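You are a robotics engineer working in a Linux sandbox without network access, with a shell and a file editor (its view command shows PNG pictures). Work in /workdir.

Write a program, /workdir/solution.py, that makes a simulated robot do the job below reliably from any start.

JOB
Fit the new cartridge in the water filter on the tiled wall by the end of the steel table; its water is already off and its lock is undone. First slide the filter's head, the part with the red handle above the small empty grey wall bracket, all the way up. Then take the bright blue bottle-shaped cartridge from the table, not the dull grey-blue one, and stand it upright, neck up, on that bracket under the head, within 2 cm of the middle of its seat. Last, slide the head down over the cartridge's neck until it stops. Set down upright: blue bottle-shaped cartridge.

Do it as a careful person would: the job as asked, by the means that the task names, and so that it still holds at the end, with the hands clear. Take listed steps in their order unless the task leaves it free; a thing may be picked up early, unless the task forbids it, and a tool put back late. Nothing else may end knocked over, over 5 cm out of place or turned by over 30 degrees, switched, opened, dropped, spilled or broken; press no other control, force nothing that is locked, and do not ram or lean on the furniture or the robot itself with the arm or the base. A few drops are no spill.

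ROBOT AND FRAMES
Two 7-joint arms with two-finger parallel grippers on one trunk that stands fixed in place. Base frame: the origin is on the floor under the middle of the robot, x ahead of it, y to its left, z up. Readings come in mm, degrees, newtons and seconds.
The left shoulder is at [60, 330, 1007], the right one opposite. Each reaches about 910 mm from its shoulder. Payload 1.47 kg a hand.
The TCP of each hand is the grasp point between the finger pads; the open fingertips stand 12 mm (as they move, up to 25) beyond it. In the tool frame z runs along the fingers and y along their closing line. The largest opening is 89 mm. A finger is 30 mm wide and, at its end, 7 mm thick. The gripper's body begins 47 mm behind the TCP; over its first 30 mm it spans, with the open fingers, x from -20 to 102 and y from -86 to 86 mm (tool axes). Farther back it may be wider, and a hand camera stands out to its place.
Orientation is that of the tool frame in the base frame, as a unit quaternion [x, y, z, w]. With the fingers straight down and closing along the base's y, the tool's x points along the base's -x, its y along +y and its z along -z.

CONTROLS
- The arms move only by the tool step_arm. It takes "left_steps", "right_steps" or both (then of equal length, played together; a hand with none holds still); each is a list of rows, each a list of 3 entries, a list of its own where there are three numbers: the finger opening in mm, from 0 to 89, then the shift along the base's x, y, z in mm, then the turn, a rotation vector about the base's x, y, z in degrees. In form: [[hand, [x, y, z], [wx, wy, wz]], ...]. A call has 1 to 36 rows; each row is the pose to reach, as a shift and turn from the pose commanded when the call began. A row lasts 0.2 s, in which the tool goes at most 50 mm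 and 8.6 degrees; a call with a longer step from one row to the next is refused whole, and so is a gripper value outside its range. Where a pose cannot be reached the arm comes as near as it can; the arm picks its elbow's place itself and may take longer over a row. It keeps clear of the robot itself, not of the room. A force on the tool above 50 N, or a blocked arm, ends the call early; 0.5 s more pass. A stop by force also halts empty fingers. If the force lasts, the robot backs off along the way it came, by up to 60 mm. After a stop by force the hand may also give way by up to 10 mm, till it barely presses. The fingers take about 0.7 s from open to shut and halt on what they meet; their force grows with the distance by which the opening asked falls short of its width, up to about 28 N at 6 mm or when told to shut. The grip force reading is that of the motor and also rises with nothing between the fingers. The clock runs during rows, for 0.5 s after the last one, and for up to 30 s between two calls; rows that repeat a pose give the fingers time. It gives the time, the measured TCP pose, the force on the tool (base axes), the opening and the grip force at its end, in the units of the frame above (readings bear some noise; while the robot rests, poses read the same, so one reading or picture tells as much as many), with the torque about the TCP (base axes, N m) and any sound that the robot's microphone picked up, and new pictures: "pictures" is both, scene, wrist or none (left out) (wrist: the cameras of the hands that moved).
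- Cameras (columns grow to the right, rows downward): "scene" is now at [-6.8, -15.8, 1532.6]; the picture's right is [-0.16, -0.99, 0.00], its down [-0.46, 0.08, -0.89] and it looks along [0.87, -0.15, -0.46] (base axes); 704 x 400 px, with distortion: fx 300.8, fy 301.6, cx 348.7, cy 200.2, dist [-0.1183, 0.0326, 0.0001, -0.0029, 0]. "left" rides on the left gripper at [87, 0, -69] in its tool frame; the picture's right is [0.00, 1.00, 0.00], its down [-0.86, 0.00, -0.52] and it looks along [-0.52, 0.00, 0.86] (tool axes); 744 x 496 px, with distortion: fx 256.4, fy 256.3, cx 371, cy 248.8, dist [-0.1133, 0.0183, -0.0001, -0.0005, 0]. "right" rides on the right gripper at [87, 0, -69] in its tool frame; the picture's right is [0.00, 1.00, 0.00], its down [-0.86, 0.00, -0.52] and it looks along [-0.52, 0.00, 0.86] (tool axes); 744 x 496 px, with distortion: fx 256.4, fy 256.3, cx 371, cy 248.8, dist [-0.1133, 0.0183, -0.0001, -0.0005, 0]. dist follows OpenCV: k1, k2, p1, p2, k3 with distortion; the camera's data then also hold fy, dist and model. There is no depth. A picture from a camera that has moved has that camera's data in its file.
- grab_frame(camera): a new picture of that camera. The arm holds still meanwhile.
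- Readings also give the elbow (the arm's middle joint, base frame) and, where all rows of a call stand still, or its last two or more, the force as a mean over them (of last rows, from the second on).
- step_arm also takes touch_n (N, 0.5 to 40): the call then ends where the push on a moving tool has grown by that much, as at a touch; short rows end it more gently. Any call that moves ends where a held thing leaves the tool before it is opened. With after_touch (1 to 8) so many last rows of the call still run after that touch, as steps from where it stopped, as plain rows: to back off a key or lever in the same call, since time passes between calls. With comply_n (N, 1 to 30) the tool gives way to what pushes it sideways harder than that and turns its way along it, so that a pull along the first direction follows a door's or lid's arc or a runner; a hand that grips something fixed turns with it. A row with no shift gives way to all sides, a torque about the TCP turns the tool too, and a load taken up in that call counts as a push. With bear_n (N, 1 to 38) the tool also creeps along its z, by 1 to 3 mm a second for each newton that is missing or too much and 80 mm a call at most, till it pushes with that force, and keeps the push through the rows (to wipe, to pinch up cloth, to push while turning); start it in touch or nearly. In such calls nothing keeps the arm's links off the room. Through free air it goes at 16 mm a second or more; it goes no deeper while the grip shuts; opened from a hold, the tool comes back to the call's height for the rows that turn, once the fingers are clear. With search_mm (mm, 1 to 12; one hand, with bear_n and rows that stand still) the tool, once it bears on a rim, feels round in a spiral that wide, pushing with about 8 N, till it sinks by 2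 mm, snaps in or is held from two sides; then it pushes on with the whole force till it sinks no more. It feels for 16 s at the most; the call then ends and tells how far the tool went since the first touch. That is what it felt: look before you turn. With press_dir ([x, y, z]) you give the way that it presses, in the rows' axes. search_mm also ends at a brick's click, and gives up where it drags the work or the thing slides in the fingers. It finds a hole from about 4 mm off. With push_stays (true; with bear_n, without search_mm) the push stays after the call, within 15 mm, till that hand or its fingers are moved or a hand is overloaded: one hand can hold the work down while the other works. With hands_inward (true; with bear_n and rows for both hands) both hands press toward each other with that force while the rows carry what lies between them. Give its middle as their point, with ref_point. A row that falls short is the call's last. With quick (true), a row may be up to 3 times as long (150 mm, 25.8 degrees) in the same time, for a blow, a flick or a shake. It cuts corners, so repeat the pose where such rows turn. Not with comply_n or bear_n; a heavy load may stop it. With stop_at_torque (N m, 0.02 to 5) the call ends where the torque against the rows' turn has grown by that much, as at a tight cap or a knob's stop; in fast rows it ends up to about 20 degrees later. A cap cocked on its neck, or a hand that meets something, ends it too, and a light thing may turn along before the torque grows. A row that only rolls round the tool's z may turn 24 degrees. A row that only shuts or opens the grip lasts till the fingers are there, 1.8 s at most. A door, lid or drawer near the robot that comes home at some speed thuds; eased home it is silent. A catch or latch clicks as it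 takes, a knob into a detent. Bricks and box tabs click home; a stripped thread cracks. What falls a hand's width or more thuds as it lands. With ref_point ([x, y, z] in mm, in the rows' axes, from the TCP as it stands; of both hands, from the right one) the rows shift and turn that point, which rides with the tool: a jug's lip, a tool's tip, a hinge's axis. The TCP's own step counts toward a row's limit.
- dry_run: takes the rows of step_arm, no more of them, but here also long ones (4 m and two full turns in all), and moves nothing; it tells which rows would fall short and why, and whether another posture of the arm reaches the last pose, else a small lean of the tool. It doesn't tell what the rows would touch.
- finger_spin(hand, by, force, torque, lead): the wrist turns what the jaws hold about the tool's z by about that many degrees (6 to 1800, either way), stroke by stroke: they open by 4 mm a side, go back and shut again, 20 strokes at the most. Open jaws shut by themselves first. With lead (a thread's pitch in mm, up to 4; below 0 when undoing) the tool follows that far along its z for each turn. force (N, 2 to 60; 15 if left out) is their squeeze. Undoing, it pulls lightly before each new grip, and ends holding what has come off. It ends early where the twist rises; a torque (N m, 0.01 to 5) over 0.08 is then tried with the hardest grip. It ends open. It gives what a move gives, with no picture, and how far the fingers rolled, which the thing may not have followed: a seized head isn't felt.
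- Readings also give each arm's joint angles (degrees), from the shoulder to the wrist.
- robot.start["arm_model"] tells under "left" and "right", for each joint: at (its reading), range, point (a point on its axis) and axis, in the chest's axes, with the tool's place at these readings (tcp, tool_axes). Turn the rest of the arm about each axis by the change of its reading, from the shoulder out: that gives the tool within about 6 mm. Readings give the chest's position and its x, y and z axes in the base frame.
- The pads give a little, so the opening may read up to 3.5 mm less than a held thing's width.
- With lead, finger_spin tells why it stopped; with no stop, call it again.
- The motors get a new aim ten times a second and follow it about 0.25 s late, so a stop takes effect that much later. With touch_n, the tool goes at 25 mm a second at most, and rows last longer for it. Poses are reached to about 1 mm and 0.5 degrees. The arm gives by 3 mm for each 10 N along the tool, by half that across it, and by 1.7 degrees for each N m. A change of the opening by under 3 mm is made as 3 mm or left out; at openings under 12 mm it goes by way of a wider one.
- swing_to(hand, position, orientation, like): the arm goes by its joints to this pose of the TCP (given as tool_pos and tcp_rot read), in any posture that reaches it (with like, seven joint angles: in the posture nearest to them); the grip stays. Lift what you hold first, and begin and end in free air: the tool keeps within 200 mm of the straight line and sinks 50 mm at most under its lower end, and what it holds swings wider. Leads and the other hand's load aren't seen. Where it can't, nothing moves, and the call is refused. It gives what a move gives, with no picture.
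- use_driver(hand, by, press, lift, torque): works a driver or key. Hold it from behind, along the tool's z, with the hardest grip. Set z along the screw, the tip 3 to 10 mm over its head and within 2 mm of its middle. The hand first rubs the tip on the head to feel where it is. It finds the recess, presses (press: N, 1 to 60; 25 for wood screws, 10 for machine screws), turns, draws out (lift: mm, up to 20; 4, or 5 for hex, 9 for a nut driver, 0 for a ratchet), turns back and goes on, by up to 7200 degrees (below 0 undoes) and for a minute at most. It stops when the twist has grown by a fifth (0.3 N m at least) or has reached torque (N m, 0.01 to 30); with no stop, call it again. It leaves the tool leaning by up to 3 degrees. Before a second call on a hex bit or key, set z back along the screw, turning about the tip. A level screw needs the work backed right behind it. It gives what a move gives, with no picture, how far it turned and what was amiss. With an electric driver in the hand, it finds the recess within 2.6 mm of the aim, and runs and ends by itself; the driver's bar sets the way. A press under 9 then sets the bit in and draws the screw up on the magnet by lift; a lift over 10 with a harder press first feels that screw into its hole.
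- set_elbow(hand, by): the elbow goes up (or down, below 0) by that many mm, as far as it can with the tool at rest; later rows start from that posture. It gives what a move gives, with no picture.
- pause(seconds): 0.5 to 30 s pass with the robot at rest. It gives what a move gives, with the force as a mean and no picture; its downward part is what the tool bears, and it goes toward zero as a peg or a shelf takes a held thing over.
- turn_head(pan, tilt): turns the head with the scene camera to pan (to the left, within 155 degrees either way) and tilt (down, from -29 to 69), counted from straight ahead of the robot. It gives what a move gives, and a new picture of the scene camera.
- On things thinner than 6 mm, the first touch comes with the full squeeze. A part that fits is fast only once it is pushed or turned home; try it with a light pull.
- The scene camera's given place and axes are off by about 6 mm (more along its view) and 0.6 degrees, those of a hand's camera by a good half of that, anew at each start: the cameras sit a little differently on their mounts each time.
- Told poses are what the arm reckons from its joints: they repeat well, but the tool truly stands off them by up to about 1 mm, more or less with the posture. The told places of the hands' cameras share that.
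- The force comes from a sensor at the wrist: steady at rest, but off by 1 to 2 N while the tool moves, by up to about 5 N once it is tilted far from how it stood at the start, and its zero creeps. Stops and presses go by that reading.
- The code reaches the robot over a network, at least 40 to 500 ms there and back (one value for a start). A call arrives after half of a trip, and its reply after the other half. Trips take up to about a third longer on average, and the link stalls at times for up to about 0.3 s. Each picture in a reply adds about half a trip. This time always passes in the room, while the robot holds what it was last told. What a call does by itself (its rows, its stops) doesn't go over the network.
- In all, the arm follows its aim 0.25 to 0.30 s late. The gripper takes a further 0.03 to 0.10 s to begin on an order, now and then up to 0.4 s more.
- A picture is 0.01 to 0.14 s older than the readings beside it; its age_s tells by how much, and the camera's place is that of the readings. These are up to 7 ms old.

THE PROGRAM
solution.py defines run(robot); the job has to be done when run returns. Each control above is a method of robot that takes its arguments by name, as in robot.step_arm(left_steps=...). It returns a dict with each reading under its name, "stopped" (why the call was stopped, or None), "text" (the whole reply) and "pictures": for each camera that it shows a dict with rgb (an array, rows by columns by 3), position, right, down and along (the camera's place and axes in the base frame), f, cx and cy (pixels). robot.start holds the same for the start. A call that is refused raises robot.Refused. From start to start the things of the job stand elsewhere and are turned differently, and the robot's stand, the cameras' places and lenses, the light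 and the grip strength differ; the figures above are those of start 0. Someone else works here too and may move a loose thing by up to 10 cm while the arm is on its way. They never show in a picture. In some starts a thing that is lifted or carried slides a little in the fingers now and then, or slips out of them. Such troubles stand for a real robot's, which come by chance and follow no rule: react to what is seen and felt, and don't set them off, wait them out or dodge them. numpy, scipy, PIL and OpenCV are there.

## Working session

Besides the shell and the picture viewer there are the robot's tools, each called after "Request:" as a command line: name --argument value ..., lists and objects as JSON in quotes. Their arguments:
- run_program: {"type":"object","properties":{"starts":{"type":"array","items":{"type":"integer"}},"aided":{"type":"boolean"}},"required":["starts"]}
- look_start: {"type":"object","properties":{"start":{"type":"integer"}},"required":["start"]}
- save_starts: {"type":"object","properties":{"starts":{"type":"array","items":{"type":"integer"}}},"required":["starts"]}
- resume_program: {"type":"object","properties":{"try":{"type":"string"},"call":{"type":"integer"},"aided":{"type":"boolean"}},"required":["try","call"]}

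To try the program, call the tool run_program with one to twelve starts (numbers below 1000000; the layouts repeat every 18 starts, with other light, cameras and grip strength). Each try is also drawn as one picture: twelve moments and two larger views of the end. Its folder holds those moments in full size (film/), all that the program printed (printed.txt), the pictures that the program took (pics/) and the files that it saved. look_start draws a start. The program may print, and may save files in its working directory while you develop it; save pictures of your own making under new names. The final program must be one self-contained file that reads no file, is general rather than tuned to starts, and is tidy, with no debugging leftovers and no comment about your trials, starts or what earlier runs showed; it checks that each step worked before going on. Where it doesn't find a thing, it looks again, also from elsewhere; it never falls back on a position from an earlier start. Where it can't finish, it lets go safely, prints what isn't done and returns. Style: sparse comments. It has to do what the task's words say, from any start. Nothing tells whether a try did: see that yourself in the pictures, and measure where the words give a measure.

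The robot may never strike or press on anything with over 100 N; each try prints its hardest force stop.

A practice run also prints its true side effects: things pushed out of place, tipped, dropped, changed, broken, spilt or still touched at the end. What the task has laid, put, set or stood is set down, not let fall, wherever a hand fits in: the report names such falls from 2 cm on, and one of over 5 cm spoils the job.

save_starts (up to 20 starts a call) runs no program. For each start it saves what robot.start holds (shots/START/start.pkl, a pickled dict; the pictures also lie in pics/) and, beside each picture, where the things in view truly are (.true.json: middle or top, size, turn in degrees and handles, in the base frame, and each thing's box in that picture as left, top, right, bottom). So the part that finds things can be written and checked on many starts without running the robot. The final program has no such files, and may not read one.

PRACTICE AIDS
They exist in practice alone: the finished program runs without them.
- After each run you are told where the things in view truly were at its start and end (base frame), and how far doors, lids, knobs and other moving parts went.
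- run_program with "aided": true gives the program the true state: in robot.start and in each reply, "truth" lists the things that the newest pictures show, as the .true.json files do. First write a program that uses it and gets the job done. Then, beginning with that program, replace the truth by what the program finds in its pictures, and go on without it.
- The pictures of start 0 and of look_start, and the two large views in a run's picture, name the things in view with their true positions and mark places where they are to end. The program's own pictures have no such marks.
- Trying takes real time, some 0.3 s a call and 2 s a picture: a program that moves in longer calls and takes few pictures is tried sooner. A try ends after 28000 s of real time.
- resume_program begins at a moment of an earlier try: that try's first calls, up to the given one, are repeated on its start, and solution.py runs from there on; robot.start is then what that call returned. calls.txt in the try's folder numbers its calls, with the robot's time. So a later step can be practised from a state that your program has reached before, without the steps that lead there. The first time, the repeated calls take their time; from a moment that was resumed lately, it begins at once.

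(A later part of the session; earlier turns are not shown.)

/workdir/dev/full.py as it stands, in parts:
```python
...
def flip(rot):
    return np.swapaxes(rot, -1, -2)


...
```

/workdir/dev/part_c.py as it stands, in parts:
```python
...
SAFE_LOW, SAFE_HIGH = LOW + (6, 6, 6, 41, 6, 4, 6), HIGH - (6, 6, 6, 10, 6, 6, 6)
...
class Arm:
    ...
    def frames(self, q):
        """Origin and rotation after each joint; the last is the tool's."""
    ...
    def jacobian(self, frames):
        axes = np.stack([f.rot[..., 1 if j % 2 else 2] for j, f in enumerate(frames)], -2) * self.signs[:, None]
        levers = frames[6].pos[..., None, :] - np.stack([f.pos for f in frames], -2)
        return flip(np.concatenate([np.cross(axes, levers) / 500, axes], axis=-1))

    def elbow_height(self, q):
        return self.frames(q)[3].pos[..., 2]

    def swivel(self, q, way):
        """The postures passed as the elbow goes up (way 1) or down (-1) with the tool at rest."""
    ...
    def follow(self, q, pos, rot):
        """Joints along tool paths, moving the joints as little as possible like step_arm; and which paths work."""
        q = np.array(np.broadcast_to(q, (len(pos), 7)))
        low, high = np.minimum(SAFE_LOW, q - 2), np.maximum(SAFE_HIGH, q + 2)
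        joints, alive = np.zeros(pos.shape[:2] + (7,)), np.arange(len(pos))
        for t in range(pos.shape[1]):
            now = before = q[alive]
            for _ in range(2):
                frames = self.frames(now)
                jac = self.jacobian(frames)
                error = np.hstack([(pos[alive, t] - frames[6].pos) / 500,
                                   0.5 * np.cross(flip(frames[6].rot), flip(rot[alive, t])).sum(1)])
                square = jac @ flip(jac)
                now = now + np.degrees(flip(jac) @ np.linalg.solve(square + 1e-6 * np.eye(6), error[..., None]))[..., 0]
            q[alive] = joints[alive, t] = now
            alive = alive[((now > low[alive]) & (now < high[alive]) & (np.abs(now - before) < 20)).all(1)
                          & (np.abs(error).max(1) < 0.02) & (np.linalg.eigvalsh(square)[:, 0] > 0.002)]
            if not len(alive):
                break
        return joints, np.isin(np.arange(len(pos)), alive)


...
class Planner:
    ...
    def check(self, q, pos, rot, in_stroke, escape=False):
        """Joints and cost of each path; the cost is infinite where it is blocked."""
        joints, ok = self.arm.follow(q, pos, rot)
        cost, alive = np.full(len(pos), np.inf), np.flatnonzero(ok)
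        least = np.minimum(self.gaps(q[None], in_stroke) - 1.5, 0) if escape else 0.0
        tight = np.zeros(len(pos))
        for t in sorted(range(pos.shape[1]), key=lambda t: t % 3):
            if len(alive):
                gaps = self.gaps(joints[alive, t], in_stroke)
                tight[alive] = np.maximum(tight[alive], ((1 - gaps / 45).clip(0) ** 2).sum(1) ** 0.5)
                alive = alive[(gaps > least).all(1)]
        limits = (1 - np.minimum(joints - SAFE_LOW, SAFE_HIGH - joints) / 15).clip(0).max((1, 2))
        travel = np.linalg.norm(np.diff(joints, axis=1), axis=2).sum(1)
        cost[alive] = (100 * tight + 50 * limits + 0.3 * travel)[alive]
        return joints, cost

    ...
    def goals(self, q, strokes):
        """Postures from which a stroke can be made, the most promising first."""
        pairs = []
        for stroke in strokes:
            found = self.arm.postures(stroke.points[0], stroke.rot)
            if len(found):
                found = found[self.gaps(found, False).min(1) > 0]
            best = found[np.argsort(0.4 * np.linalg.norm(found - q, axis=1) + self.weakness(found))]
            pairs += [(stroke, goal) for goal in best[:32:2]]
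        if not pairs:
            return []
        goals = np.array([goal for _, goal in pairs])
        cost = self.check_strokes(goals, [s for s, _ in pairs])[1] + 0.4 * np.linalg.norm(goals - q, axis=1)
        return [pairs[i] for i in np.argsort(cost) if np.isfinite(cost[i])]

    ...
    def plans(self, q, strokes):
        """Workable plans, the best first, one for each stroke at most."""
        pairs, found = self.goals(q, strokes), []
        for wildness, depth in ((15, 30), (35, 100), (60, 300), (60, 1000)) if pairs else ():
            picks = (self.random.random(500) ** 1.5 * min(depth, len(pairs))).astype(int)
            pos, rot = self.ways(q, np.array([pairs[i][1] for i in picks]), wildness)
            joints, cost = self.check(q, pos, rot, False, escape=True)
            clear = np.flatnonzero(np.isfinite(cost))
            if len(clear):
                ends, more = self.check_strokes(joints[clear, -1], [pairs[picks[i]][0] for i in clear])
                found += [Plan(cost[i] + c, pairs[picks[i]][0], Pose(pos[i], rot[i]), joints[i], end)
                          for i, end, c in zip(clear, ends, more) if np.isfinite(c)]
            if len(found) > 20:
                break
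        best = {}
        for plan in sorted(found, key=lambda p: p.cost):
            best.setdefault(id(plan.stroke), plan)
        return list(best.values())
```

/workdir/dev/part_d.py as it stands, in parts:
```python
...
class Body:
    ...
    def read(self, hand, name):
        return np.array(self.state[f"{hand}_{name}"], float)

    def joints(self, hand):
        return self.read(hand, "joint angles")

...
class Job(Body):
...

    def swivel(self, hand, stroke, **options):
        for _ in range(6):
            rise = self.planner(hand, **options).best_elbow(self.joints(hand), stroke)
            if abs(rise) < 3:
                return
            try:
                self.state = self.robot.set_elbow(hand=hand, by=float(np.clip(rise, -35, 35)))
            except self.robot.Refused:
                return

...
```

```bash
cd /workdir/dev; cat part_b.py; cat build.sh runfake.sh; cat fake.py
```

```text
# ---------------------------------------------------------------- seeing

class View:
    """One picture with its camera. Flat coordinates are undistorted, on the plane at unit depth."""

    def __init__(self, picture, on_hand=False, blockers=()):
        self.rgb, self.on_hand, self.blockers = picture["rgb"], on_hand, list(blockers)
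        self.origin = np.array(picture["position"], float)
        self.axes = np.array([picture["right"], picture["down"], picture["along"]], float)
        self.f = picture["f"]
        self.k = np.array([[self.f, 0, picture["cx"]], [0, picture.get("fy", self.f), picture["cy"]], [0, 0, 1]])
        self.dist = np.array(picture.get("dist", np.zeros(5)), float)
        self.height, self.width = self.rgb.shape[:2]
        self.widest = (self.flat([(0, 0), (self.width, self.height)]) ** 2).sum(1).max()
        image = cv2.GaussianBlur(self.rgb.astype(np.float32), (0, 0), 0.7)
        self.grey = image.mean(2)
        plain = image[(self.grey >= np.median(self.grey[self.grey < 245])) & (image.max(2) < 250)]
        self.image = image / np.median(plain / plain.mean(1, keepdims=True), axis=0)
        self.masks = {}

    def flat(self, pixels):
        pixels = np.array(pixels, float).reshape(-1, 1, 2)
        return cv2.undistortPointsIter(pixels, self.k, self.dist, None, None, (3, 20, 1e-7))[:, 0]

    def rays(self, flat):
        return unit(np.column_stack([flat, np.ones(len(flat))]) @ self.axes)

    def at_height(self, flat, z):
        ray = self.rays(flat[None])[0]
        return self.origin + ray * (z - self.origin[2]) / min(ray[2], -1e-3)

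    def project(self, points):
        local = (points - self.origin) @ self.axes.T
        return local[..., :2] / np.maximum(local[..., 2:], 1.0)

    def pixels(self, points):
        flat = self.project(points)
        r2 = np.minimum((flat ** 2).sum(-1, keepdims=True), self.widest)
        return flat * (1 + r2 * (self.dist[0] + r2 * self.dist[1])) * np.diag(self.k)[:2] + self.k[:2, 2]

    def sample(self, image, points, outside=0.0):
        u, v = np.moveaxis(np.rint(self.pixels(points)).astype(int), -1, 0)
        inside = (u >= 0) & (u < self.width) & (v >= 0) & (v < self.height)
        return np.where(inside, image[v.clip(0, self.height - 1), u.clip(0, self.width - 1)], outside)

    def region(self, points):
        """Mask of what lies in front of or behind the convex body round these points."""
        mask = np.zeros((self.height, self.width), np.uint8)
        points = points[(points - self.origin) @ self.axes[2] > 10]
        if len(points) > 2:
            cv2.fillConvexPoly(mask, cv2.convexHull(self.pixels(points).clip(-9e3, 9e3).astype(np.int32)), 1)
        return mask > 0

    def mask(self, colour):
        if colour not in self.masks:
            self.masks[colour] = self.segment(colour)
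        return self.masks[colour]

    def segment(self, colour):
        r, g, b = np.moveaxis(self.image, -1, 0)
        br, bg = np.log((b + 6) / (r + 6)), np.log((b + 6) / (g + 6))
        if colour == "hidden":
            low = np.arange(self.height)[:, None] - self.k[1, 2]
            dark = (self.grey < 0.45 * np.median(self.grey)) & (br < 0.55)
            hidden = ((dark & (low > 0.1 * self.f)) | (low > 0.7 * self.f)) & self.on_hand
            for centre, radius in self.blockers:
                sight = unit(centre - self.origin)
                if sight @ self.axes[2] > 0.45:
                    hidden |= self.region(surface(Rod(centre, sight), ((0, radius),), 12))
            return hidden
        core, strength, size = {
            "blue": ((br > 0.70) & (bg > 0.31), b - r, 3),
            "navy": ((br > 0.35) & (bg > 0.18), b - r, 2),
            "dull": ((br > 0.25) & (br < 0.6) & (bg > 0.3 * br), b - r, 4),
            "teal": ((br > 0.5) & (bg < 0.25 * br), g - r, 2),
            "red": ((bg - br > 0.6) & (bg > -0.25), r - g, 2),
            "yellow": ((bg < -0.55) & (bg < 0.68 * br), g - b, 2),
        }[colour]
        core = cv2.morphologyEx(core.astype(np.float32), cv2.MORPH_OPEN, np.ones((size, size)), anchor=(1, 1))
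        if colour == "dull":
            return core > 0
        if colour == "blue" and core.any():
            # Gloss and shade pale the blue but keep its hue, which the dull cartridge doesn't share.
            hue = cv2.blur(b - g, (3, 3)) / np.maximum(cv2.blur(b - r, (3, 3)), 1)
            pale = (br > 0.3) & (b - r > 20) & (hue > np.median(hue[core > 0]) - 0.04)
            pale = cv2.morphologyEx(pale.astype(np.uint8), cv2.MORPH_OPEN, np.ones((3, 3)))
            labels = cv2.connectedComponents((pale | (core > 0)) & ~self.mask("hidden"))[1]
            core = (np.isin(labels, labels[core > 0]) & (labels > 0)).astype(np.float32)
        weight = cv2.blur(core, (7, 7))
        level = cv2.blur(core * strength, (7, 7)) / np.maximum(weight, 1e-3)
        return (cv2.dilate(core, np.ones((5, 5))) > 0) & (strength > 0.5 * level)

    def blobs(self, mask, least=10):
        count, labels, stats, _ = cv2.connectedComponentsWithStats(mask.astype(np.uint8))
        order = 1 + np.argsort(-stats[1:, cv2.CC_STAT_AREA])
        return [labels == i for i in order[:12] if stats[i, cv2.CC_STAT_AREA] >= least]

    def contour(self, mask):
        found = cv2.findContours(mask.astype(np.uint8), cv2.RETR_LIST, cv2.CHAIN_APPROX_NONE)[0]
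        return np.vstack(found)[:, 0] if found else np.zeros((0, 2), int)

    def outline(self, mask):
        """Flat points of the mask's convex outline, but for those at the picture's edge or something in front."""
        pixels = self.contour(mask)
        if len(pixels) < 12:
            return np.zeros((0, 2))
        flat, (u, v) = self.flat(pixels), pixels.T
        hidden = cv2.dilate(self.mask("hidden").astype(np.uint8), np.ones((7, 7))) > 0
        keep = (u > 1) & (u < self.width - 2) & (v > 1) & (v < self.height - 2) & ~hidden[v, u]
        flat = flat[keep & (hull_distance(flat, flat) * self.f > -1.2 - len(pixels) / 800)]
        return flat[::1 + len(flat) // 160]


def hull_distance(points, body):
    """Signed distance in the plane from the convex hull of `body`."""
    hull = body[cv2.convexHull(body.astype(np.float32), returnPoints=False)[:, 0]]
    edge = np.roll(hull, -1, 0) - hull
    normal = unit(edge[:, ::-1] * (1, -1) + 1e-12)
    return (points @ normal.T - (normal * hull).sum(1)).max(1)


def fit_outlines(outlines, shape, start, spread):
    """Fit shape(parameters) to the outlines in several views; `spread` is how far `start` is trusted."""
    start = np.array(start, float)

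    def misses(x):
        body = shape(x)
        return np.concatenate([hull_distance(o, view.project(body)) * view.f + 0.9 for view, o in outlines])

    x = start
    for loss, scale in (("soft_l1", 3.0), ("cauchy", 1.2)):
        x = least_squares(lambda x: np.append(misses(x), (x - start) / spread), x,
                          loss=loss, f_scale=scale, max_nfev=30).x
    return x, np.mean(np.abs(misses(x)) < 2.0)


def camera_shift(view, tool):
    """Error of the hand camera's told place, in tool axes, from where it shows the open fingertips."""
    pads = [corners(((-14.5, 14.5), (side * 44.4, side * 52.2), (-30, 13.5))) @ tool.rot.T + tool.pos
            for side in (-1, 1)]
    finger = np.median(view.sample(view.grey, np.array([pad.mean(0) for pad in pads])))
    near = view.region(np.vstack(pads))
    near = cv2.dilate(near.astype(np.uint8), np.ones((41, 41))) > 0
    near[int(view.k[1, 2] + 0.53 * view.f):] = False
    dark = view.grey < 0.6 * finger + 0.4 * np.percentile(view.grey[near], 65)
    u, v = view.contour(cv2.morphologyEx(dark.astype(np.uint8), cv2.MORPH_OPEN, np.ones((3, 3)))).T
    if near[v, u].sum() < 100:
        return None
    flat = view.flat(np.column_stack([u, v])[near[v, u]])

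    def misses(shift):
        return np.minimum(*[hull_distance(flat, view.project(pad - tool.rot @ shift)) for pad in pads]) * view.f

    shift = np.zeros(3)
    for scale in (6, 2, 1):
        shift = least_squares(misses, shift, loss="cauchy", f_scale=scale, max_nfev=30).x
    good = np.sum(np.abs(misses(shift)) < 1.2) > 200 and np.linalg.norm(shift) < 18
    return shift if good else None


def wall_direction(views):
    """Direction of the level tile joints, modulo 90 degrees."""
    angles, weights = [], []
    for view in views:
        lines = cv2.createLineSegmentDetector().detect(view.grey.astype(np.uint8))[0]
        if lines is None:
            continue
        a, b = (view.rays(view.flat(lines[:, 0, i:i + 2])) for i in (0, 2))
        normal = np.cross(a, b)
        length = np.linalg.norm(normal, axis=1)
        slope = np.abs(normal[:, 2]) / length
        keep = (length > 0.05) & (slope > 0.15) & (slope < 0.985)
        angles.append(np.degrees(np.arctan2(normal[keep, 1], normal[keep, 0])))
        weights.append((length.clip(0, 0.3) * np.sqrt(1 - slope.clip(0, 1) ** 2))[keep])
    angles, weights = np.concatenate(angles), np.concatenate(weights)
    grid = np.arange(0, 90, 0.1)
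    miss = (angles - grid[:, None] + 45) % 90 - 45
    return grid[np.argmax(np.exp(-0.5 * (miss / 1.2) ** 2) @ weights)]


def handle_body(frame, lift=0.0):
    return surface(Rod(frame.pos + UP * (HANDLE_Z + lift), -frame.rot[:, 0]), HANDLE, 20)


def find_filter(views):
    """Rough frame of the filter: a red handle with the dark blue housing above and the lock lever beside it."""
    direction = wall_direction(views)
    housing = np.array([(-48, y, z) for y in (-60, -30, 30, 60) for z in (1300, 1325, 1345)])
    lever = np.array([(0, y, 1220) for y in range(-140, -70, 10)])
    best, best_score = None, 0.45
    for view in views:
        yellow = cv2.dilate(view.mask("yellow").astype(np.uint8), np.ones((11, 11)))
        for blob in view.blobs(view.mask("red")):
            for lift in (0.0, TRAVEL):
                spot = view.at_height(view.flat(view.contour(blob)).mean(0), HANDLE_Z + lift)
                if not 350 < np.hypot(*spot[:2]) < 1400:
                    continue
                rot = turn(2, direction + 90 * np.round((bearing(spot) - direction) / 90))
                frame = Pose(spot * (1, 1, 0) + 68 * rot[:, 0], rot)
                size = blob.sum() / max(view.region(handle_body(frame, lift)).sum(), 1)
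                score = (view.sample(view.mask("navy"), housing @ rot.T + frame.pos).mean()
                         + view.sample(yellow, lever @ rot.T + frame.pos).mean()) * (0.7 if lift else 1)
                if 0.5 < size < 2 and score > best_score:
                    best, best_score = frame, score
    return best


def handle_outlines(views, frame):
    outlines = []
    for view in views:
        zone = view.region(to_base(frame, corners(((-140, 0), (-45, 45), (HANDLE_Z - 20, HANDLE_Z + TRAVEL + 20)))))
        blobs = [b for b in view.blobs(view.mask("red"), 40) if (b & zone).any()]
        outlines += [(view, view.outline(b)) for b in blobs[:1]]
    return [o for o in outlines if len(o[1]) > 15]


def refine_filter(views, frame):
    """Frame and the head's lift from close views of the handle. A head that seems near a stop is at it."""
    outlines = handle_outlines(views, frame)
    if not outlines:
        return None
    x, agree = fit_outlines(outlines, lambda x: handle_body(Pose(x * (1, 1, 0), frame.rot), x[2]),
                            frame.pos, (60, 60, 20))
    stop = TRAVEL * round(x[2] / TRAVEL)
    if abs(x[2] - stop) < 10:
        x, _ = fit_outlines(outlines, lambda x: handle_body(Pose(x * (1, 1, 0), frame.rot), stop), (*x[:2], stop), 20.0)
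    return (Pose(x * (1, 1, 0), frame.rot), x[2]) if agree > 0.5 else None


def head_lift(view, frame, guess):
    outlines = handle_outlines([view], frame)
    if not outlines:
        return None
    x, agree = fit_outlines(outlines, lambda x: handle_body(frame, x[2]) + frame.rot @ (x[0], x[1], 0),
                            (0, 0, guess), (0.5, 2, 40))
    return x[2] if agree > 0.4 else None


def rod_on_table(x):
    """Standing at (x, y), or lying there with its neck toward a third value, the bearing."""
    if len(x) == 2:
        return Rod(np.array([x[0], x[1], TABLE_Z]), UP)
    return Rod(np.array([x[0], x[1], TABLE_Z + RADIUS]) - heading(x[2]) * LENGTH / 2, heading(x[2]))


def cartridge_mask(view, zone):
    blobs = [b for b in view.blobs(view.mask("blue"), 25) if (b & zone).sum() > 0.6 * b.sum()]
    blobs = [b for b in blobs if b.sum() > 0.03 * blobs[0].sum()]
    return np.any(blobs, axis=0) if blobs else None


def overlap(view, mask, body):
    seen = np.zeros(mask.shape, np.uint8)
    cv2.fillConvexPoly(seen, cv2.convexHull(view.contour(mask)), 1)
    seen, model, shown = seen > 0, view.region(body), ~view.mask("hidden")
    return (seen & model & shown).sum() / max(((seen | model) & shown).sum(), 1)


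def find_cartridge(views, frame, guess=None):
    """The bright blue cartridge, standing or lying on the table; with a guess, in that posture only."""
    grid = np.meshgrid(np.linspace(-600, 60, 9), np.linspace(-1150, -230, 9), (TABLE_Z, TABLE_Z + LENGTH + 20))
    space, fixture = to_base(frame, np.array(grid).reshape(3, -1).T), to_base(frame, corners(FIXTURE))
    seen = [(view, cartridge_mask(view, view.region(space) & ~view.region(fixture))) for view in views]
    seen = [(view, mask, view.outline(mask)) for view, mask in seen if mask is not None]
    seen = sorted((s for s in seen if len(s[2]) > 15), key=lambda s: -s[1].sum())
    if not seen:
        return None
    outlines = [(view, outline) for view, _, outline in seen]
    view, middle = outlines[0][0], (outlines[0][1].min(0) + outlines[0][1].max(0)) / 2
    starts = [view.at_height(middle, TABLE_Z + LENGTH * share)[:2] for share in (0.5, 0.7)]
    starts += [(*view.at_height(middle, TABLE_Z + RADIUS)[:2], yaw) for yaw in range(0, 360, 45)]
    if guess is not None:
        middle = (guess.foot + guess.axis * LENGTH / 2)[:2]
        starts = [middle, *starts[:2]] if lean(guess) < 45 else [(*middle, bearing(guess.axis))]
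    best, best_score = None, 0.9
    for start in starts:
        x, agree = fit_outlines(outlines, lambda x: surface(rod_on_table(x), CARTRIDGE), start, 300.0)
        rod = rod_on_table(x)
        score = agree + np.mean([overlap(view, mask, surface(rod, CARTRIDGE)) for view, mask, _ in seen])
        if score > best_score:
            best, best_score = rod, score
    return best


def track_cartridge(view, guess, spread):
    """The cartridge near `guess`, free to shift and lean."""
    zone = view.region(surface(Rod(guess.foot, guess.axis), ((-30, 70), (LENGTH + 20, 70))))
    mask = cartridge_mask(view, zone)
    if mask is None or len(view.outline(mask)) < 15:
        return None
    across = tool_across(guess.axis, guess.foot - view.origin)[:, 1:]

    def rod(x):
        axis = unit(guess.axis + across @ np.radians(x[3:]))
        return Rod(guess.foot + (guess.axis - axis) * 150 + x[:3], axis)

    x, agree = fit_outlines([(view, view.outline(mask))], lambda x: surface(rod(x), CARTRIDGE), np.zeros(5), spread)
    return rod(x) if agree > 0.35 else None


def find_other(views, frame, colour, profile):
    """Another round thing on the table, by the place where its body covers most of that colour."""
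    length, radius = profile[-1][0], max(r for _, r in profile)
    body = np.array([(along, radius * 0.75 * np.cos(a), radius * 0.75 * np.sin(a))
                     for along in np.linspace(12, min(length - 18, 195), 5) for a in np.arange(6) * np.pi / 3])
    evidence = []
    for view in views:
        image = view.mask(colour).astype(np.float32)
        if colour == "dull":
            image[cv2.dilate(view.mask("blue").astype(np.uint8), np.ones((5, 5))) > 0] = 0.25
        image[view.mask("hidden")] = 0.25
        evidence.append(cv2.GaussianBlur(image, (0, 0), 1.5))

    def best_of(xs, ys, axis):
        foot = np.array(np.meshgrid(xs, ys, TABLE_Z + radius * (1 - axis[2]))).reshape(3, -1).T
        foot = foot @ frame.rot.T + frame.pos - axis * (1, 1, 0) * length / 2
        points = foot[:, None] + body @ tool_across(axis, UP + heading(0)).T
        score = np.mean([v.sample(e, points, 0.25).mean(1) for v, e in zip(views, evidence)], axis=0)
        i = np.argmax(score)
        return score[i] * (0.75 + 0.25 * axis[2]), Rod(foot[i], axis)

    xs, ys = (np.arange(*span, 10.0) for span in TABLE_TOP)
    score, rod = max((best_of(xs, ys, axis) for axis in [UP] + [heading(a) for a in range(10, 360, 30)]),
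                     key=lambda found: found[0])
    x, y, _ = (rod.foot + rod.axis * length / 2 - frame.pos) @ frame.rot
    near = np.arange(-10, 11, 2.0)
    return best_of(x + near, y + near, rod.axis)[1] if score > 0.3 else None


cd /workdir/dev; cat part_a.py part_b.py part_c.py part_d.py > full.py
case "$1" in
 dbg) cat full.py dbg.py > ../solution.py;;
 quiet) (cat full.py dbg.py; echo "_VERB = False") > ../solution.py;;
 final) cp full.py ../solution.py;;
esac
a=(); b=(); i=0; for x in "$@"; do if (( i++ % 2 )); then a+=($x); else b+=($x); fi; done
python3 fake.py ${a[@]} > /tmp/f1.txt 2>&1 & python3 fake.py ${b[@]} > /tmp/f2.txt 2>&1; wait
cat /tmp/f1.txt /tmp/f2.txt | sed 's/Done: the cartridge stands on the bracket and the head is down./OK/; s/Not done.*//; s/put\[ *-\?0\. *-\?0\.\]/SEAT/' | tr '\n' ' ' | sed 's/\(cpu [0-9]*\) /\1\n/g; s/  */ /g' | cut -c1-210
import os; os.environ['OPENBLAS_NUM_THREADS']='1';os.environ['OMP_NUM_THREADS']='1'
import sys,time,pickle,numpy as np
import full as S
from full import *
from common import load,truth,frame
np.set_printoptions(precision=0,suppress=True,linewidth=170)
class Refused(Exception): pass
class Fake:
    Refused=Refused
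    def __init__(s,st,F,rod,others):
        s.F,s.rod,s.others=F,rod,others;s.lift=0;s.held=None;s.onh=None
        s.A={h:Arm(h,st['chest position']) for h in HANDS};s.q={h:np.array(st[h+'_joint angles']) for h in HANDS}
        s.w={h:89. for h in HANDS};s.chest=st['chest position'];s.n=0;s.rows=0;s.log=[];s.start=s.state();s.fail=0
    def tool(s,h): return s.A[h].frames(s.q[h])[6]
    def state(s,stopped=None):
        d={'chest position':s.chest,'stopped':stopped,'pictures':{'scene':1}}
        for h in HANDS:
            t=s.tool(h);f=np.zeros(3)
            if s.held and s.held[0]==h and s.rod.foot[2]>(953 if np.linalg.norm((s.rod.foot-s.F.pos)[:2])<50 else 883 if s.rod.axis[2]>.9 else 921): f[2]=-9
            d.update({h+'_tool_pos':t.pos,h+'_tcp_rot':Rotation.from_matrix(t.rot).as_quat(),h+'_joint angles':s.q[h],h+'_grip_width':s.w[h],h+'_force':f})
        return d
    def turn_head(s,**k): return s.state()
    def set_elbow(s,hand,by):
        A=s.A[hand];P=A.swivel(s.q[hand],np.sign(by));z=A.elbow_height(P);s.q[hand]=P[np.argmin(np.abs(z-z[0]-by))];s.log.append('e%.0f'%by);return s.state()
    def step_arm(s,touch_n=None,**k):
        (key,rows),=k.items();h=key[:-6];t=s.tool(h);s.n+=1;s.rows+=len(rows);assert len(rows)<=36
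        P=np.array([r[1] for r in rows],float);Wv=np.radians([r[2] for r in rows]);stopped=None
        assert np.linalg.norm(np.diff(np.vstack([[0,0,0],P]),axis=0),axis=1).max()<=50
        for p,w in zip(P,Wv):
            j,ok=s.A[h].follow(s.q[h],(t.pos+p)[None,None].repeat(2,1),(from_rotvec(w)@t.rot)[None,None].repeat(2,1))
            if not ok[0]:
                s.fail+=1
                if not j[0,-1].any(): j[0,-1]=j[0,0]
            s.q[h]=j[0,-1];n=s.tool(h)
            if s.held and s.held[0]==h:
                s.rod=rod_from(n,s.held[1])
                if touch_n and p[2]<-1 and s.state()[h+'_force'][2]==0: stopped='touch';break
            if s.onh==h:
                s.lift=np.clip(n.pos[2]-HANDLE_Z,0,60)
                if touch_n and abs(n.pos[2]-HANDLE_Z-30)>30.5: stopped='touch';break
        o=rows[-1][0];n=s.tool(h)
        if o==0 and s.w[h]>50 and not (s.held and s.held[0]==h):
            if n.pos[2]>1180: s.onh=h;s.w[h]=20;s.log.append('S%.0f'%s.A[h].strength(s.q[h]))
            else: s.held=(h,rod_in(n,s.rod));s.w[h]=75;s.log.append(h[0].upper()+'pick(h%.0f p%.0f)'%(-s.held[1].foot@s.held[1].axis,np.degrees(np.arcsin(-s.held[1].axis[2]))))
        elif o>0:
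            s.w[h]=o
            if s.onh==h: s.onh=None;s.log.append(h[0].upper()+'head%.0f'%s.lift)
            if s.held and s.held[0]==h:
                s.held=None;l=(s.rod.foot-s.F.pos)@s.F.rot;s.log.append('put'+str(l[:2]))
                s.rod=Rod(np.append(s.rod.foot[:2],880 if l[2]<920 else 950),UP)
        return s.state(stopped)
def play(st,F,rod,others,name):
    R=Fake(st,F,rod,others)
    S.Body.view=lambda self,c,p=None:__import__("types").SimpleNamespace(blockers=[])
    S.find_filter=lambda v:F if len(v)>1 or not os.environ.get('BLIND') else None;S.refine_filter=lambda v,f:(F,R.lift);S.head_lift=lambda v,f,g:R.lift
    S.find_cartridge=lambda v,f,g=None:R.rod;S.track_cartridge=lambda v,g,s:R.rod;S.find_other=lambda v,f,c,p:others[c]
    t0=time.process_time();print(name,end=' ');S.run(R)
    print('    ',*R.log,'calls',R.n,'rows',R.rows,'kinfail',R.fail,'cpu %.0f'%(time.process_time()-t0),flush=True)
def layouts():
    try: return pickle.load(open('lay.pkl','rb'))
    except OSError: pass
    L={}
    for i in range(18):
        st=load(i);V=[View(p,c!='scene') for c,p in st['pictures'].items()]
        F=Pose(*frame(i)) if i!=14 else Pose(np.array([659,659,0.]),turn(2,45))
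        c=np.array(truth(i)['new filter cartridge']['centre']);rod=find_cartridge(V,F)
        rod=Rod(c-rod.axis*115,rod.axis)
        oth={k:find_other(V,F,k,p) for k,p in(('dull',CARTRIDGE),('teal',CAN))}
        if oth['teal'] is None: oth['teal']=Rod(to_base(F,(-440,-587,880)),UP)
        st.pop('pictures');L[i]=(st,F,rod,oth)
    pickle.dump(L,open('lay.pkl','wb'));return L
if __name__=='__main__':
    L=layouts()
    for a in sys.argv[1:]:
        i=int(a);st,F,rod,oth=L[i%18]
        if i>=18:
            rng=np.random.default_rng(i)
            while True:
                m=np.array([rng.uniform(-510,-120),rng.uniform(-520,-320),0]);lying=rng.random()<.3
                r=rod_on_table(np.append(to_base(F,m)[:2],[rng.uniform(0,360)] if lying else []))
                pts=r.foot+r.axis*np.linspace(0,230,8)[:,None];l=(pts-F.pos)@F.rot
                if min(np.linalg.norm((pts-o.foot)[:,:2],axis=1).min() for o in oth.values())>(85 if lying else 110) and l[:,1].max()<-290 and l[:,0].min()>-550: break
            rod=r;a=f'{a}(L{i%18} {m[:2]} {"lying %.0f"%bearing(r.axis) if lying else ""})'
        play(st,F,rod,oth,a)
```

```bash
cd /workdir/dev; cat dbg.py; cat d4.py; cat common.py; ls ../runs
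```

```text
# ---- development logging
import time as _t
np.set_printoptions(precision=1, suppress=True, linewidth=200)
_T = {}
import builtins as _b
def print(*a):
    with open("log.txt", "a") as f: _b.print(*a, file=f)
    if str(a[0])[:1] not in " #": _b.print(*a)
class _R:
    def __init__(s, r): s.r = r; s.start = r.start; s.Refused = r.Refused; s.n = 0; s.note(r.start)
    def note(s, rep):
        for t in rep.get("truth") or []: _T[t["name"]] = t
    def __getattr__(s, name):
        def f(**k):
            rep = getattr(s.r, name)(**k); s.n += 1; s.note(rep); _T["n"] = s.n
            if name == "step_arm":
                h = [x for x in k if x.endswith("_steps")][0][:-6]; rows = k[h + "_steps"]
                if _VERB or rep["stopped"] or "short" in rep["text"]:
                    print(f"    #{s.n} t{rep['clock']} {h[0]} n{len(rows)} d{np.array(rows[-1][1])} tn{k.get('touch_n')} p{rep[h+'_tool_pos']} F{rep[h+'_force']} w{rep[h+'_grip_width']}", (rep["stopped"] or "").replace("the force on the tool changed by as much as was asked", "TOUCH").replace("the commanded pose now lies", "cmd")[8:260], "SHORT" if "short" in rep["text"] else "")
            return rep
        return f
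def _true_rod():
    t = _T.get("new filter cartridge")
    return t and (np.array(t["centre"]), t["tilt"])
def _err(rod):
    t = _true_rod()
    if rod is None: return None
    m = rod.foot + rod.axis * 115
    return f"mid{m} lean{lean(rod):.1f}" + (f" ERR{m - t[0]} tilt{t[1]}" if t else "")
def _wrap(name, show):
    g = globals(); f = g[name]
    def w(*a, **k):
        r = f(*a, **k); print(f"  #{_T.get('n')} {name}:", show(r, a)); return r
    g[name] = w
def _ferr(fr):
    t = _T.get("water filter seat")
    return f"{fr.pos[:2]} yaw {bearing(fr.rot[:,0]):.1f}" + (f" ERR{((fr.pos - t['top']) @ fr.rot)[:2]}" if t else "")
_wrap("find_filter", lambda r, a: r and _ferr(r))
_wrap("refine_filter", lambda r, a: r and (_ferr(r[0]), round(r[1], 1)))
_wrap("head_lift", lambda r, a: (r, _T.get("filter head", {}).get("now")))
_wrap("find_cartridge", lambda r, a: (len(a[0]), _err(r)))
_wrap("track_cartridge", lambda r, a: _err(r))
_wrap("camera_shift", lambda r, a: r)
_wrap("find_other", lambda r, a: (a[2], r and (rod_in(a[1], r).foot, r.axis[2])))
def _method(name, show=lambda r, a: ""):
    f = getattr(Job, name)
    def w(self, *a, **k):
        r = f(self, *a, **k); print(f"#{_T.get('n')} t{self.state['clock']} cpu{_t.process_time():.0f} {name}", *[x for x in a[:2] if isinstance(x, (str, float))], show(r, a)); return r
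    setattr(Job, name, w)
for _n in ("park", "take", "grip", "set_down", "put_on_table", "slide_head"): _method(_n)
for _n in ("travel", "push_to_stop", "put_on_seat", "sense_held", "allows"): _method(_n, lambda r, a: r)
_pts = Job.push_to_stop
def _p(self, hand, d):
    q = self.joints(hand); print("# strength", hand, q.round(), self.arms[hand].strength(q).round(1)); return _pts(self, hand, d)
Job.push_to_stop = _p
_run = run
def run(robot):
    _run(_R(robot))
_VERB = True
from fake import *
L=layouts()
f=Job.travel
def t(self,h,plan):
    r=f(self,h,plan);print('  travel',h,r,plan.joints[-1],self.joints(h),self.robot.fail);return r
Job.travel=t
g=Planner.plans
def p(self,q,ss):
    r=g(self,q,ss);print('  plans',self.arm.side,q,len(ss),len(r),self.gaps(q[None],False).min().round(),self.gaps(q[None],False).argmin()+3);return r
Planner.plans=p
Job.fit_cartridge=lambda s:sys.exit()
os.environ['BLIND']='1'
play(*L[17],'17')
import pickle,json,numpy as np,cv2
from scipy.spatial.transform import Rotation as Rot
def load(i): return pickle.load(open(f'/workdir/shots/{i}/start.pkl','rb'))
def truth(i):
    th={}
    for c in ['scene','left','right']:
        for t in json.load(open(f'/workdir/shots/{i}/pics/000_{c}.true.json'))['things']: th[t['name']]=t
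    return th
def K(p): return np.array([[p['f'],0,p['cx']],[0,p['fy'],p['cy']],[0,0,1.]])
def CR(p): return np.array([p['right'],p['down'],p['along']],float)
def rays(p,uv):
    n=cv2.undistortPointsIter(np.array(uv,float).reshape(-1,1,2),K(p),np.array(p['dist'],float),None,None,(3,50,1e-9)).reshape(-1,2)
    d=np.c_[n,np.ones(len(n))]@CR(p); return d/np.linalg.norm(d,axis=1)[:,None]
def proj(p,X):
    c=(np.array(X,float).reshape(-1,3)-p['position'])@CR(p).T
    return cv2.projectPoints(c,np.zeros(3),np.zeros(3),K(p),np.array(p['dist'],float))[0].reshape(-1,2)
def frame(i):
    t=truth(i)['water filter seat']; a=np.radians(t['yaw']+90)
    R=np.array([[np.cos(a),-np.sin(a),0],[np.sin(a),np.cos(a),0],[0,0,1]]); o=np.array(t['top']); o[2]=0
    return o,R
def loadpic(f):
    p={k:(np.array(v) if isinstance(v,list) else v) for k,v in json.load(open(f[:-4]+'.json')).items()}
    p['rgb']=cv2.imread(f)[:,:,::-1].copy(); return p
002_start1
003_start0
004_start0
005_start2
006_start2
007_start0
008_start0
009_start1
009_start14
009_start17
009_start3
009_start7
009_start9
010_start3
011_start17
```

```bash
cd /workdir/dev; python3 - <<'E'
import re
s=open('part_c.py').read()
s=s.replace('''    def elbow_height(self, q):
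''','''    def ease(self, q):
        """Falls to zero at a singular posture."""
        jac = self.jacobian(self.frames(q))
        return np.linalg.eigvalsh(jac @ flip(jac))[..., 0]

    def elbow_height(self, q):
''')
s=s.replace('''        low, high = np.minimum(SAFE_LOW, q - 2), np.maximum(SAFE_HIGH, q + 2)
''','''        low, high = np.minimum(SAFE_LOW, q - 2), np.maximum(SAFE_HIGH, q + 2)
        least = np.minimum(0.002, 0.7 * self.ease(q))
''')
s=s.replace("(np.linalg.eigvalsh(square)[:, 0] > 0.002)]","(np.linalg.eigvalsh(square)[:, 0] > least[alive])]")
s=s.replace('''        travel = np.linalg.norm(np.diff(joints, axis=1), axis=2).sum(1)
        cost[alive] = (100 * tight + 50 * limits + 0.3 * travel)[alive]
''','''        singular = (1 - self.arm.ease(joints[:, -1]) / 0.008).clip(0)
        travel = np.linalg.norm(np.diff(joints, axis=1), axis=2).sum(1)
        cost[alive] = (100 * tight + 50 * limits + 100 * singular + 0.3 * travel)[alive]
''')
open('part_c.py','w').write(s)
E
sh build.sh dbg; time BLIND=1 bash runfake.sh 17 3 9 1 14 10; time bash runfake.sh $(seq 0 17)
```

```text
3 OK e-35 S34 Lhead60 Rpick(h121 p-10) put[-425. -345.] Lpick(h147 p12) SEAT S26 Lhead0 calls 73 rows 728 kinfail 1 cpu 14
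1 OK S44 Lhead60 Lpick(h147 p12) SEAT S20 Lhead0 calls 49 rows 501 kinfail 0 cpu 8
10 OK e-35 S28 Rhead60 Rpick(h130 p-0) SEAT S24 Rhead0 calls 51 rows 526 kinfail 0 cpu 9
17 OK S28 Lhead60 Rpick(h130 p-0) put[-470. -345.] Lpick(h130 p0) SEAT S35 Lhead0 calls 70 rows 716 kinfail 0 cpu 13
9 OK S29 Lhead60 Rpick(h132 p12) put[-470. -345.] Rpick(h130 p-0) SEAT S20 Rhead0 calls 68 rows 646 kinfail 0 cpu 18
14 OK S43 Lhead60 Lpick(h147 p12) SEAT S30 Lhead0 calls 49 rows 510 kinfail 0 cpu 9
1 OK S32 Lhead60 Lpick(h147 p12) SEAT S20 Lhead0 calls 44 rows 461 kinfail 0 cpu 11
3 OK e-35 e-15 S36 Lhead60 Rpick(h121 p-10) put[-470. -345.] Lpick(h132 p12) SEAT S29 Lhead0 calls 74 rows 760 kinfail 2 cpu 12
5 OK e-35 e-35 e-35 e-35 e-35 e-35 S19 Lhead60 Lpick(h147 p12) SEAT S28 Lhead0 calls 45 rows 467 kinfail 0 cpu 12
7 OK S42 Lhead60 Rpick(h147 p12) SEAT S21 Rhead0 calls 52 rows 561 kinfail 0 cpu 8
9 OK e-5 S28 Lhead60 Rpick(h132 p12) SEAT S30 Rhead0 calls 50 rows 528 kinfail 0 cpu 13
11 OK S34 Lhead60 Lpick(h132 p12) SEAT S35 Lhead0 calls 49 rows 521 kinfail 0 cpu 8
13 OK S34 Lhead60 Lpick(h147 p12) SEAT S20 Lhead0 calls 46 rows 480 kinfail 0 cpu 9
15 OK S38 Rhead60 Rpick(h147 p12) SEAT S21 Rhead0 calls 49 rows 507 kinfail 0 cpu 9
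17 OK S28 Lhead60 Rpick(h130 p0) put[-470. -345.] Lpick(h130 p0) SEAT S35 Lhead0 calls 68 rows 686 kinfail 0 cpu 14
0 OK S45 Lhead60 Rpick(h130 p0) SEAT S21 Rhead0 calls 50 rows 518 kinfail 0 cpu 8
2 OK e-35 e-11 e-35 e-35 e-35 e-35 S27 Lhead60 Lpick(h147 p12) SEAT S30 Lhead0 calls 48 rows 512 kinfail 0 cpu 9
4 OK e-35 e-35 e-35 e-35 e-35 e-35 S30 Lhead60 Lpick(h147 p12) SEAT S36 Lhead0 calls 48 rows 501 kinfail 0 cpu 10
6 OK S34 Lhead60 Rpick(h147 p12) SEAT S21 Rhead0 calls 46 rows 464 kinfail 0 cpu 9
8 OK S42 Lhead60 Rpick(h147 p12) SEAT S23 Rhead0 calls 48 rows 495 kinfail 1 cpu 7
10 OK S28 Rhead60 Rpick(h147 p12) SEAT S31 Rhead0 calls 49 rows 514 kinfail 0 cpu 13
12 OK S20 Lhead60 Rpick(h130 p0) SEAT S21 Rhead0 calls 50 rows 518 kinfail 0 cpu 8
14 OK S44 Lhead60 Lpick(h147 p12) SEAT S29 Lhead0 calls 46 rows 484 kinfail 0 cpu 8
16 OK e-13 e-35 e-35 e-35 e-35 e-35 S19 Lhead60 Lpick(h147 p12) SEAT S30 Lhead0 calls 47 rows 491 kinfail 0 cpu 13
real	0m40.921s
user	1m10.490s
sys	0m1.362s

real	1m37.814s
user	3m0.267s
sys	0m1.479s
```

```bash
cd /workdir/dev; python3 - <<'E'
s=open('part_c.py').read()
s=s.replace("pairs += [(stroke, goal) for goal in best[:32:2]]","pairs += [(stroke, goal) for goal in (*best[:24:2], *best[24::6])]")
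s=s.replace('''        """Postures from which a stroke can be made, the most promising first."""''','''        """Strokes with a posture from which they can be made, and a cost; the most promising first."""''')
s=s.replace("return [pairs[i] for i in np.argsort(cost) if np.isfinite(cost[i])]","return [(*pairs[i], cost[i]) for i in np.argsort(cost) if np.isfinite(cost[i])]")
s=s.replace("for wildness, depth in ((15, 30), (35, 100), (60, 300), (60, 1000)) if pairs else ():",
"for wildness, depth in ((15, 30), (35, 30), (35, 100), (60, 100), (60, 300), (60, 1000)) if pairs else ():")
s=s.replace("            if len(found) > 20:\n","            if len(found) > 20 and min(plan.cost for plan in found) < pairs[0][2] + 200:\n")
open('part_c.py','w').write(s)
s=open('part_d.py').read()
s=s.replace('''    def swivel(self, hand, stroke, **options):
        for _ in range(6):''','''    def swivel(self, hand, stroke, **options):
        for _ in range(14):''')
open('part_d.py','w').write(s)
E
sh build.sh dbg; time bash runfake.sh $(seq 0 17)
```

```text
1 OK e-12 S45 Lhead60 Lpick(h147 p12) SEAT S44 Lhead0 calls 45 rows 460 kinfail 3 cpu 10
3 OK e8 S37 Lhead60 Rpick(h121 p-10) put[-470. -345.] Lpick(h130 p0) SEAT S36 Lhead0 calls 67 rows 685 kinfail 1 cpu 14
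5 OK S46 Lhead60 Lpick(h147 p12) SEAT S44 Lhead0 calls 49 rows 514 kinfail 0 cpu 10
7 OK S42 Lhead60 Rpick(h147 p12) SEAT S21 Rhead0 calls 52 rows 557 kinfail 0 cpu 9
9 OK S29 Lhead60 Rpick(h132 p12) SEAT S30 Rhead0 calls 49 rows 512 kinfail 0 cpu 22
11 OK S41 Lhead60 Lpick(h147 p12) SEAT S32 Lhead0 calls 49 rows 524 kinfail 0 cpu 9
13 OK e-23 S42 Lhead60 Lpick(h130 p0) SEAT S38 Lhead0 calls 49 rows 526 kinfail 0 cpu 10
15 OK e4 S38 Rhead60 Rpick(h147 p12) SEAT S26 Rhead0 calls 49 rows 498 kinfail 0 cpu 10
17 OK S28 Lhead60 Rpick(h130 p0) put[-470. -345.] Lpick(h130 p0) SEAT S34 Lhead0 calls 67 rows 666 kinfail 0 cpu 16
0 OK S46 Lhead60 Rpick(h130 p-0) SEAT S21 Rhead0 calls 50 rows 520 kinfail 3 cpu 11
2 OK e13 S35 Lhead60 Lpick(h147 p12) SEAT S30 Lhead0 calls 45 rows 466 kinfail 0 cpu 12
4 OK e-35 e-35 e-35 e-35 e-35 e-35 e-17 S46 Lhead60 Lpick(h147 p12) SEAT S27 Lhead0 calls 48 rows 510 kinfail 0 cpu 12
6 OK S38 Lhead60 Rpick(h147 p12) SEAT S21 Rhead0 calls 46 rows 458 kinfail 0 cpu 10
8 OK e-35 S52 Lhead60 Rpick(h147 p12) SEAT S21 Rhead0 calls 47 rows 483 kinfail 1 cpu 9
10 OK S28 Rhead60 Rpick(h130 p0) SEAT S29 Rhead0 calls 51 rows 543 kinfail 0 cpu 14
12 OK e35 S36 Lhead60 Rpick(h130 p-0) SEAT S21 Rhead0 calls 50 rows 516 kinfail 0 cpu 13
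14 OK S45 Lhead60 Lpick(h147 p12) SEAT S30 Lhead0 calls 45 rows 464 kinfail 1 cpu 11
16 OK S51 Lhead60 Lpick(h147 p12) SEAT S29 Lhead0 calls 46 rows 490 kinfail 0 cpu 12
real	1m50.865s
user	3m33.328s
sys	0m1.785s
```

Request:
run_program --starts '[1,3,14,2,4,10]' --aided true

```text
start 1: the program ran to its end; ended at 192 s after 99 calls; force stops 0; side effects: none; picture: runs/012_start1/film.png
truly, at the start (base frame, mm): filter head middle [614.0, 543.0, 1205.0], slid to -0.0 (shut 0.0, open 60.0); new filter cartridge middle [713.0, -48.0, 995.0], turned 146.0 degrees; water filter seat top [624.0, 553.0, 950.0], turned -45.0 degrees; measuring jug middle [407.0, 653.0, 1025.0], turned -45.0 degrees; water filter flush button middle [583.0, 513.0, 1325.0], slid to -0.0 (shut 0.0, open 4.0)
truly, at the end (base frame, mm): filter head middle [614.0, 543.0, 1205.0], slid to -0.0 (shut 0.0, open 60.0); new filter cartridge middle [621.0, 552.0, 1065.0], turned -133.0 degrees; water filter seat top [624.0, 553.0, 950.0], turned -45.0 degrees; water filter flush button middle [583.0, 513.0, 1325.0], slid to -0.0 (shut 0.0, open 4.0); filter head lock middle [678.0, 491.0, 1219.0], turned to 90.0 degrees (shut 0.0, open 90.0); measuring jug middle [407.0, 653.0, 1025.0], turned -45.0 degrees
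truly, parts that move: filter head slides from 0 (shut) to 60 (open) mm: -0 at the start, -0 to 60 on the way, -0 at the end; water filter flush button slides from 0 (shut) to 4 (open) mm: -0 at the start, -0 to -0 on the way, -0 at the end; filter head lock turns from 0 (shut) to 90 (open) degrees: 90 at the start, 90 to 90 on the way, 90 at the end; water filter valve turns from 0 (shut) to 90 (open) degrees: -0 at the start, -0 to -0 on the way, -0 at the end
Done: the cartridge stands on the bracket and the head is down.

start 3: the program ran to its end; ended at 237 s after 105 calls; force stops 0; side effects: none; picture: runs/012_start3/film.png
truly, at the start (base frame, mm): filter head middle [868.0, 50.0, 1205.0], slid to -0.0 (shut 0.0, open 60.0); new filter cartridge middle [531.0, -405.0, 917.0], turned 43.0 degrees; water filter seat top [882.0, 50.0, 950.0], turned -90.0 degrees
truly, at the end (base frame, mm): filter head middle [868.0, 50.0, 1205.0], slid to -0.0 (shut 0.0, open 60.0); new filter cartridge middle [880.0, 51.0, 1065.0], turned 143.0 degrees; water filter seat top [882.0, 50.0, 950.0], turned -90.0 degrees; water filter flush button middle [825.0, 50.0, 1325.0], slid to -0.0 (shut 0.0, open 4.0); filter head lock middle [877.0, -32.0, 1219.0], turned to 90.0 degrees (shut 0.0, open 90.0); measuring jug middle [800.0, 274.0, 1025.0], turned -90.0 degrees
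truly, parts that move: filter head slides from 0 (shut) to 60 (open) mm: -0 at the start, -0 to 60 on the way, -0 at the end; water filter flush button slides from 0 (shut) to 4 (open) mm: -0 at the start, -0 to -0 on the way, -0 at the end; filter head lock turns from 0 (shut) to 90 (open) degrees: 90 at the start, 90 to 90 on the way, 90 at the end
Done: the cartridge stands on the bracket and the head is down.

start 14: the program ran to its end; ended at 169 s after 77 calls; force stops 0; side effects: none; picture: runs/012_start14/film.png
truly, at the start (base frame, mm): new filter cartridge middle [687.0, 27.0, 995.0], turned -140.0 degrees
truly, at the end (base frame, mm): filter head middle [649.0, 649.0, 1205.0], slid to -0.0 (shut 0.0, open 60.0); new filter cartridge middle [658.0, 655.0, 1065.0], turned -5.0 degrees; water filter seat top [659.0, 659.0, 950.0], turned -45.0 degrees; water filter flush button middle [619.0, 619.0, 1325.0], slid to -0.0 (shut 0.0, open 4.0); filter head lock middle [714.0, 598.0, 1219.0], turned to 90.0 degrees (shut 0.0, open 90.0); measuring jug middle [443.0, 759.0, 1025.0], turned -45.0 degrees
truly, parts that move: filter head slides from 0 (shut) to 60 (open) mm: -0 at the start, -0 to 60 on the way, -0 at the end; water filter flush button slides from 0 (shut) to 4 (open) mm: -0 at the start, -0 to -0 on the way, -0 at the end; water filter valve turns from 0 (shut) to 90 (open) degrees: -0 at the start, -0 to -0 on the way, -0 at the end; filter head lock turns from 0 (shut) to 90 (open) degrees: 90 at the start, 90 to 90 on the way, 90 at the end
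Done: the cartridge stands on the bracket and the head is down.

start 2: the program ran to its end; ended at 273 s after 138 calls; force stops 0; side effects: none; picture: runs/012_start2/film.png
truly, at the start (base frame, mm): filter head middle [614.0, 614.0, 1205.0], slid to -0.0 (shut 0.0, open 60.0); new filter cartridge middle [633.0, 105.0, 995.0], turned -127.0 degrees; water filter seat top [624.0, 624.0, 950.0], turned -45.0 degrees; water filter flush button middle [583.0, 583.0, 1325.0], slid to -0.0 (shut 0.0, open 4.0); measuring jug middle [407.0, 724.0, 1025.0], turned -45.0 degrees
truly, at the end (base frame, mm): filter head middle [614.0, 614.0, 1205.0], slid to -0.0 (shut 0.0, open 60.0); new filter cartridge middle [621.0, 621.0, 1065.0], turned -109.0 degrees; water filter seat top [624.0, 624.0, 950.0], turned -45.0 degrees; water filter flush button middle [583.0, 583.0, 1325.0], slid to -0.0 (shut 0.0, open 4.0); filter head lock middle [678.0, 562.0, 1219.0], turned to 90.0 degrees (shut 0.0, open 90.0); measuring jug middle [407.0, 724.0, 1025.0], turned -45.0 degrees
truly, parts that move: filter head slides from 0 (shut) to 60 (open) mm: -0 at the start, -0 to 60 on the way, -0 at the end; water filter flush button slides from 0 (shut) to 4 (open) mm: -0 at the start, -0 to -0 on the way, -0 at the end; filter head lock turns from 0 (shut) to 90 (open) degrees: 90 at the start, 90 to 90 on the way, 90 at the end; water filter valve turns from 0 (shut) to 90 (open) degrees: -0 at the start, -0 to -0 on the way, -0 at the end
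Done: the cartridge stands on the bracket and the head is down.

start 4: the program ran to its end; ended at 274 s after 138 calls; force stops 0; side effects: none; picture: runs/012_start4/film.png
truly, at the start (base frame, mm): filter head middle [579.0, 649.0, 1205.0], slid to -0.0 (shut 0.0, open 60.0); new filter cartridge middle [587.0, 59.0, 995.0], turned -148.0 degrees; water filter seat top [588.0, 659.0, 950.0], turned -45.0 degrees; water filter flush button middle [548.0, 619.0, 1325.0], slid to -0.0 (shut 0.0, open 4.0); measuring jug middle [372.0, 759.0, 1025.0], turned -45.0 degrees
truly, at the end (base frame, mm): filter head middle [579.0, 649.0, 1205.0], slid to -0.0 (shut 0.0, open 60.0); new filter cartridge middle [587.0, 659.0, 1065.0], turned -29.0 degrees; water filter seat top [588.0, 659.0, 950.0], turned -45.0 degrees; water filter flush button middle [548.0, 619.0, 1325.0], slid to -0.0 (shut 0.0, open 4.0); filter head lock middle [643.0, 598.0, 1219.0], turned to 90.0 degrees (shut 0.0, open 90.0); measuring jug middle [372.0, 759.0, 1025.0], turned -45.0 degrees
truly, parts that move: filter head slides from 0 (shut) to 60 (open) mm: -0 at the start, -0 to 60 on the way, -0 at the end; water filter flush button slides from 0 (shut) to 4 (open) mm: -0 at the start, -0 to -0 on the way, -0 at the end; filter head lock turns from 0 (shut) to 90 (open) degrees: 90 at the start, 90 to 90 on the way, 90 at the end
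Done: the cartridge stands on the bracket and the head is down.

start 10: the program ran to its end; ended at 155 s after 71 calls; force stops 0; side effects: none; picture: runs/012_start10/film.png
truly, at the start (base frame, mm): filter head middle [868.0, 0.0, 1205.0], slid to -0.0 (shut 0.0, open 60.0); new filter cartridge middle [438.0, -349.0, 995.0], turned -89.0 degrees; water filter seat top [882.0, 0.0, 950.0], turned -90.0 degrees
truly, at the end (base frame, mm): filter head middle [868.0, 0.0, 1205.0], slid to -0.0 (shut 0.0, open 60.0); new filter cartridge middle [880.0, -1.0, 1065.0], turned 15.0 degrees; water filter seat top [882.0, 0.0, 950.0], turned -90.0 degrees; water filter flush button middle [825.0, 0.0, 1325.0], slid to -0.0 (shut 0.0, open 4.0); filter head lock middle [877.0, -82.0, 1219.0], turned to 90.0 degrees (shut 0.0, open 90.0); measuring jug middle [800.0, 224.0, 1025.0], turned -90.0 degrees; water filter valve middle [883.0, -93.0, 1570.0], turned to -0.0 degrees (shut 0.0, open 90.0)
truly, parts that move: filter head slides from 0 (shut) to 60 (open) mm: -0 at the start, -0 to 60 on the way, -0 at the end; water filter flush button slides from 0 (shut) to 4 (open) mm: -0 at the start, -0 to -0 on the way, -0 at the end; filter head lock turns from 0 (shut) to 90 (open) degrees: 90 at the start, 90 to 90 on the way, 90 at the end; water filter valve turns from 0 (shut) to 90 (open) degrees: -0 at the start, -0 to -0 on the way, -0 at the end
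Done: the cartridge stands on the bracket and the head is down.
```

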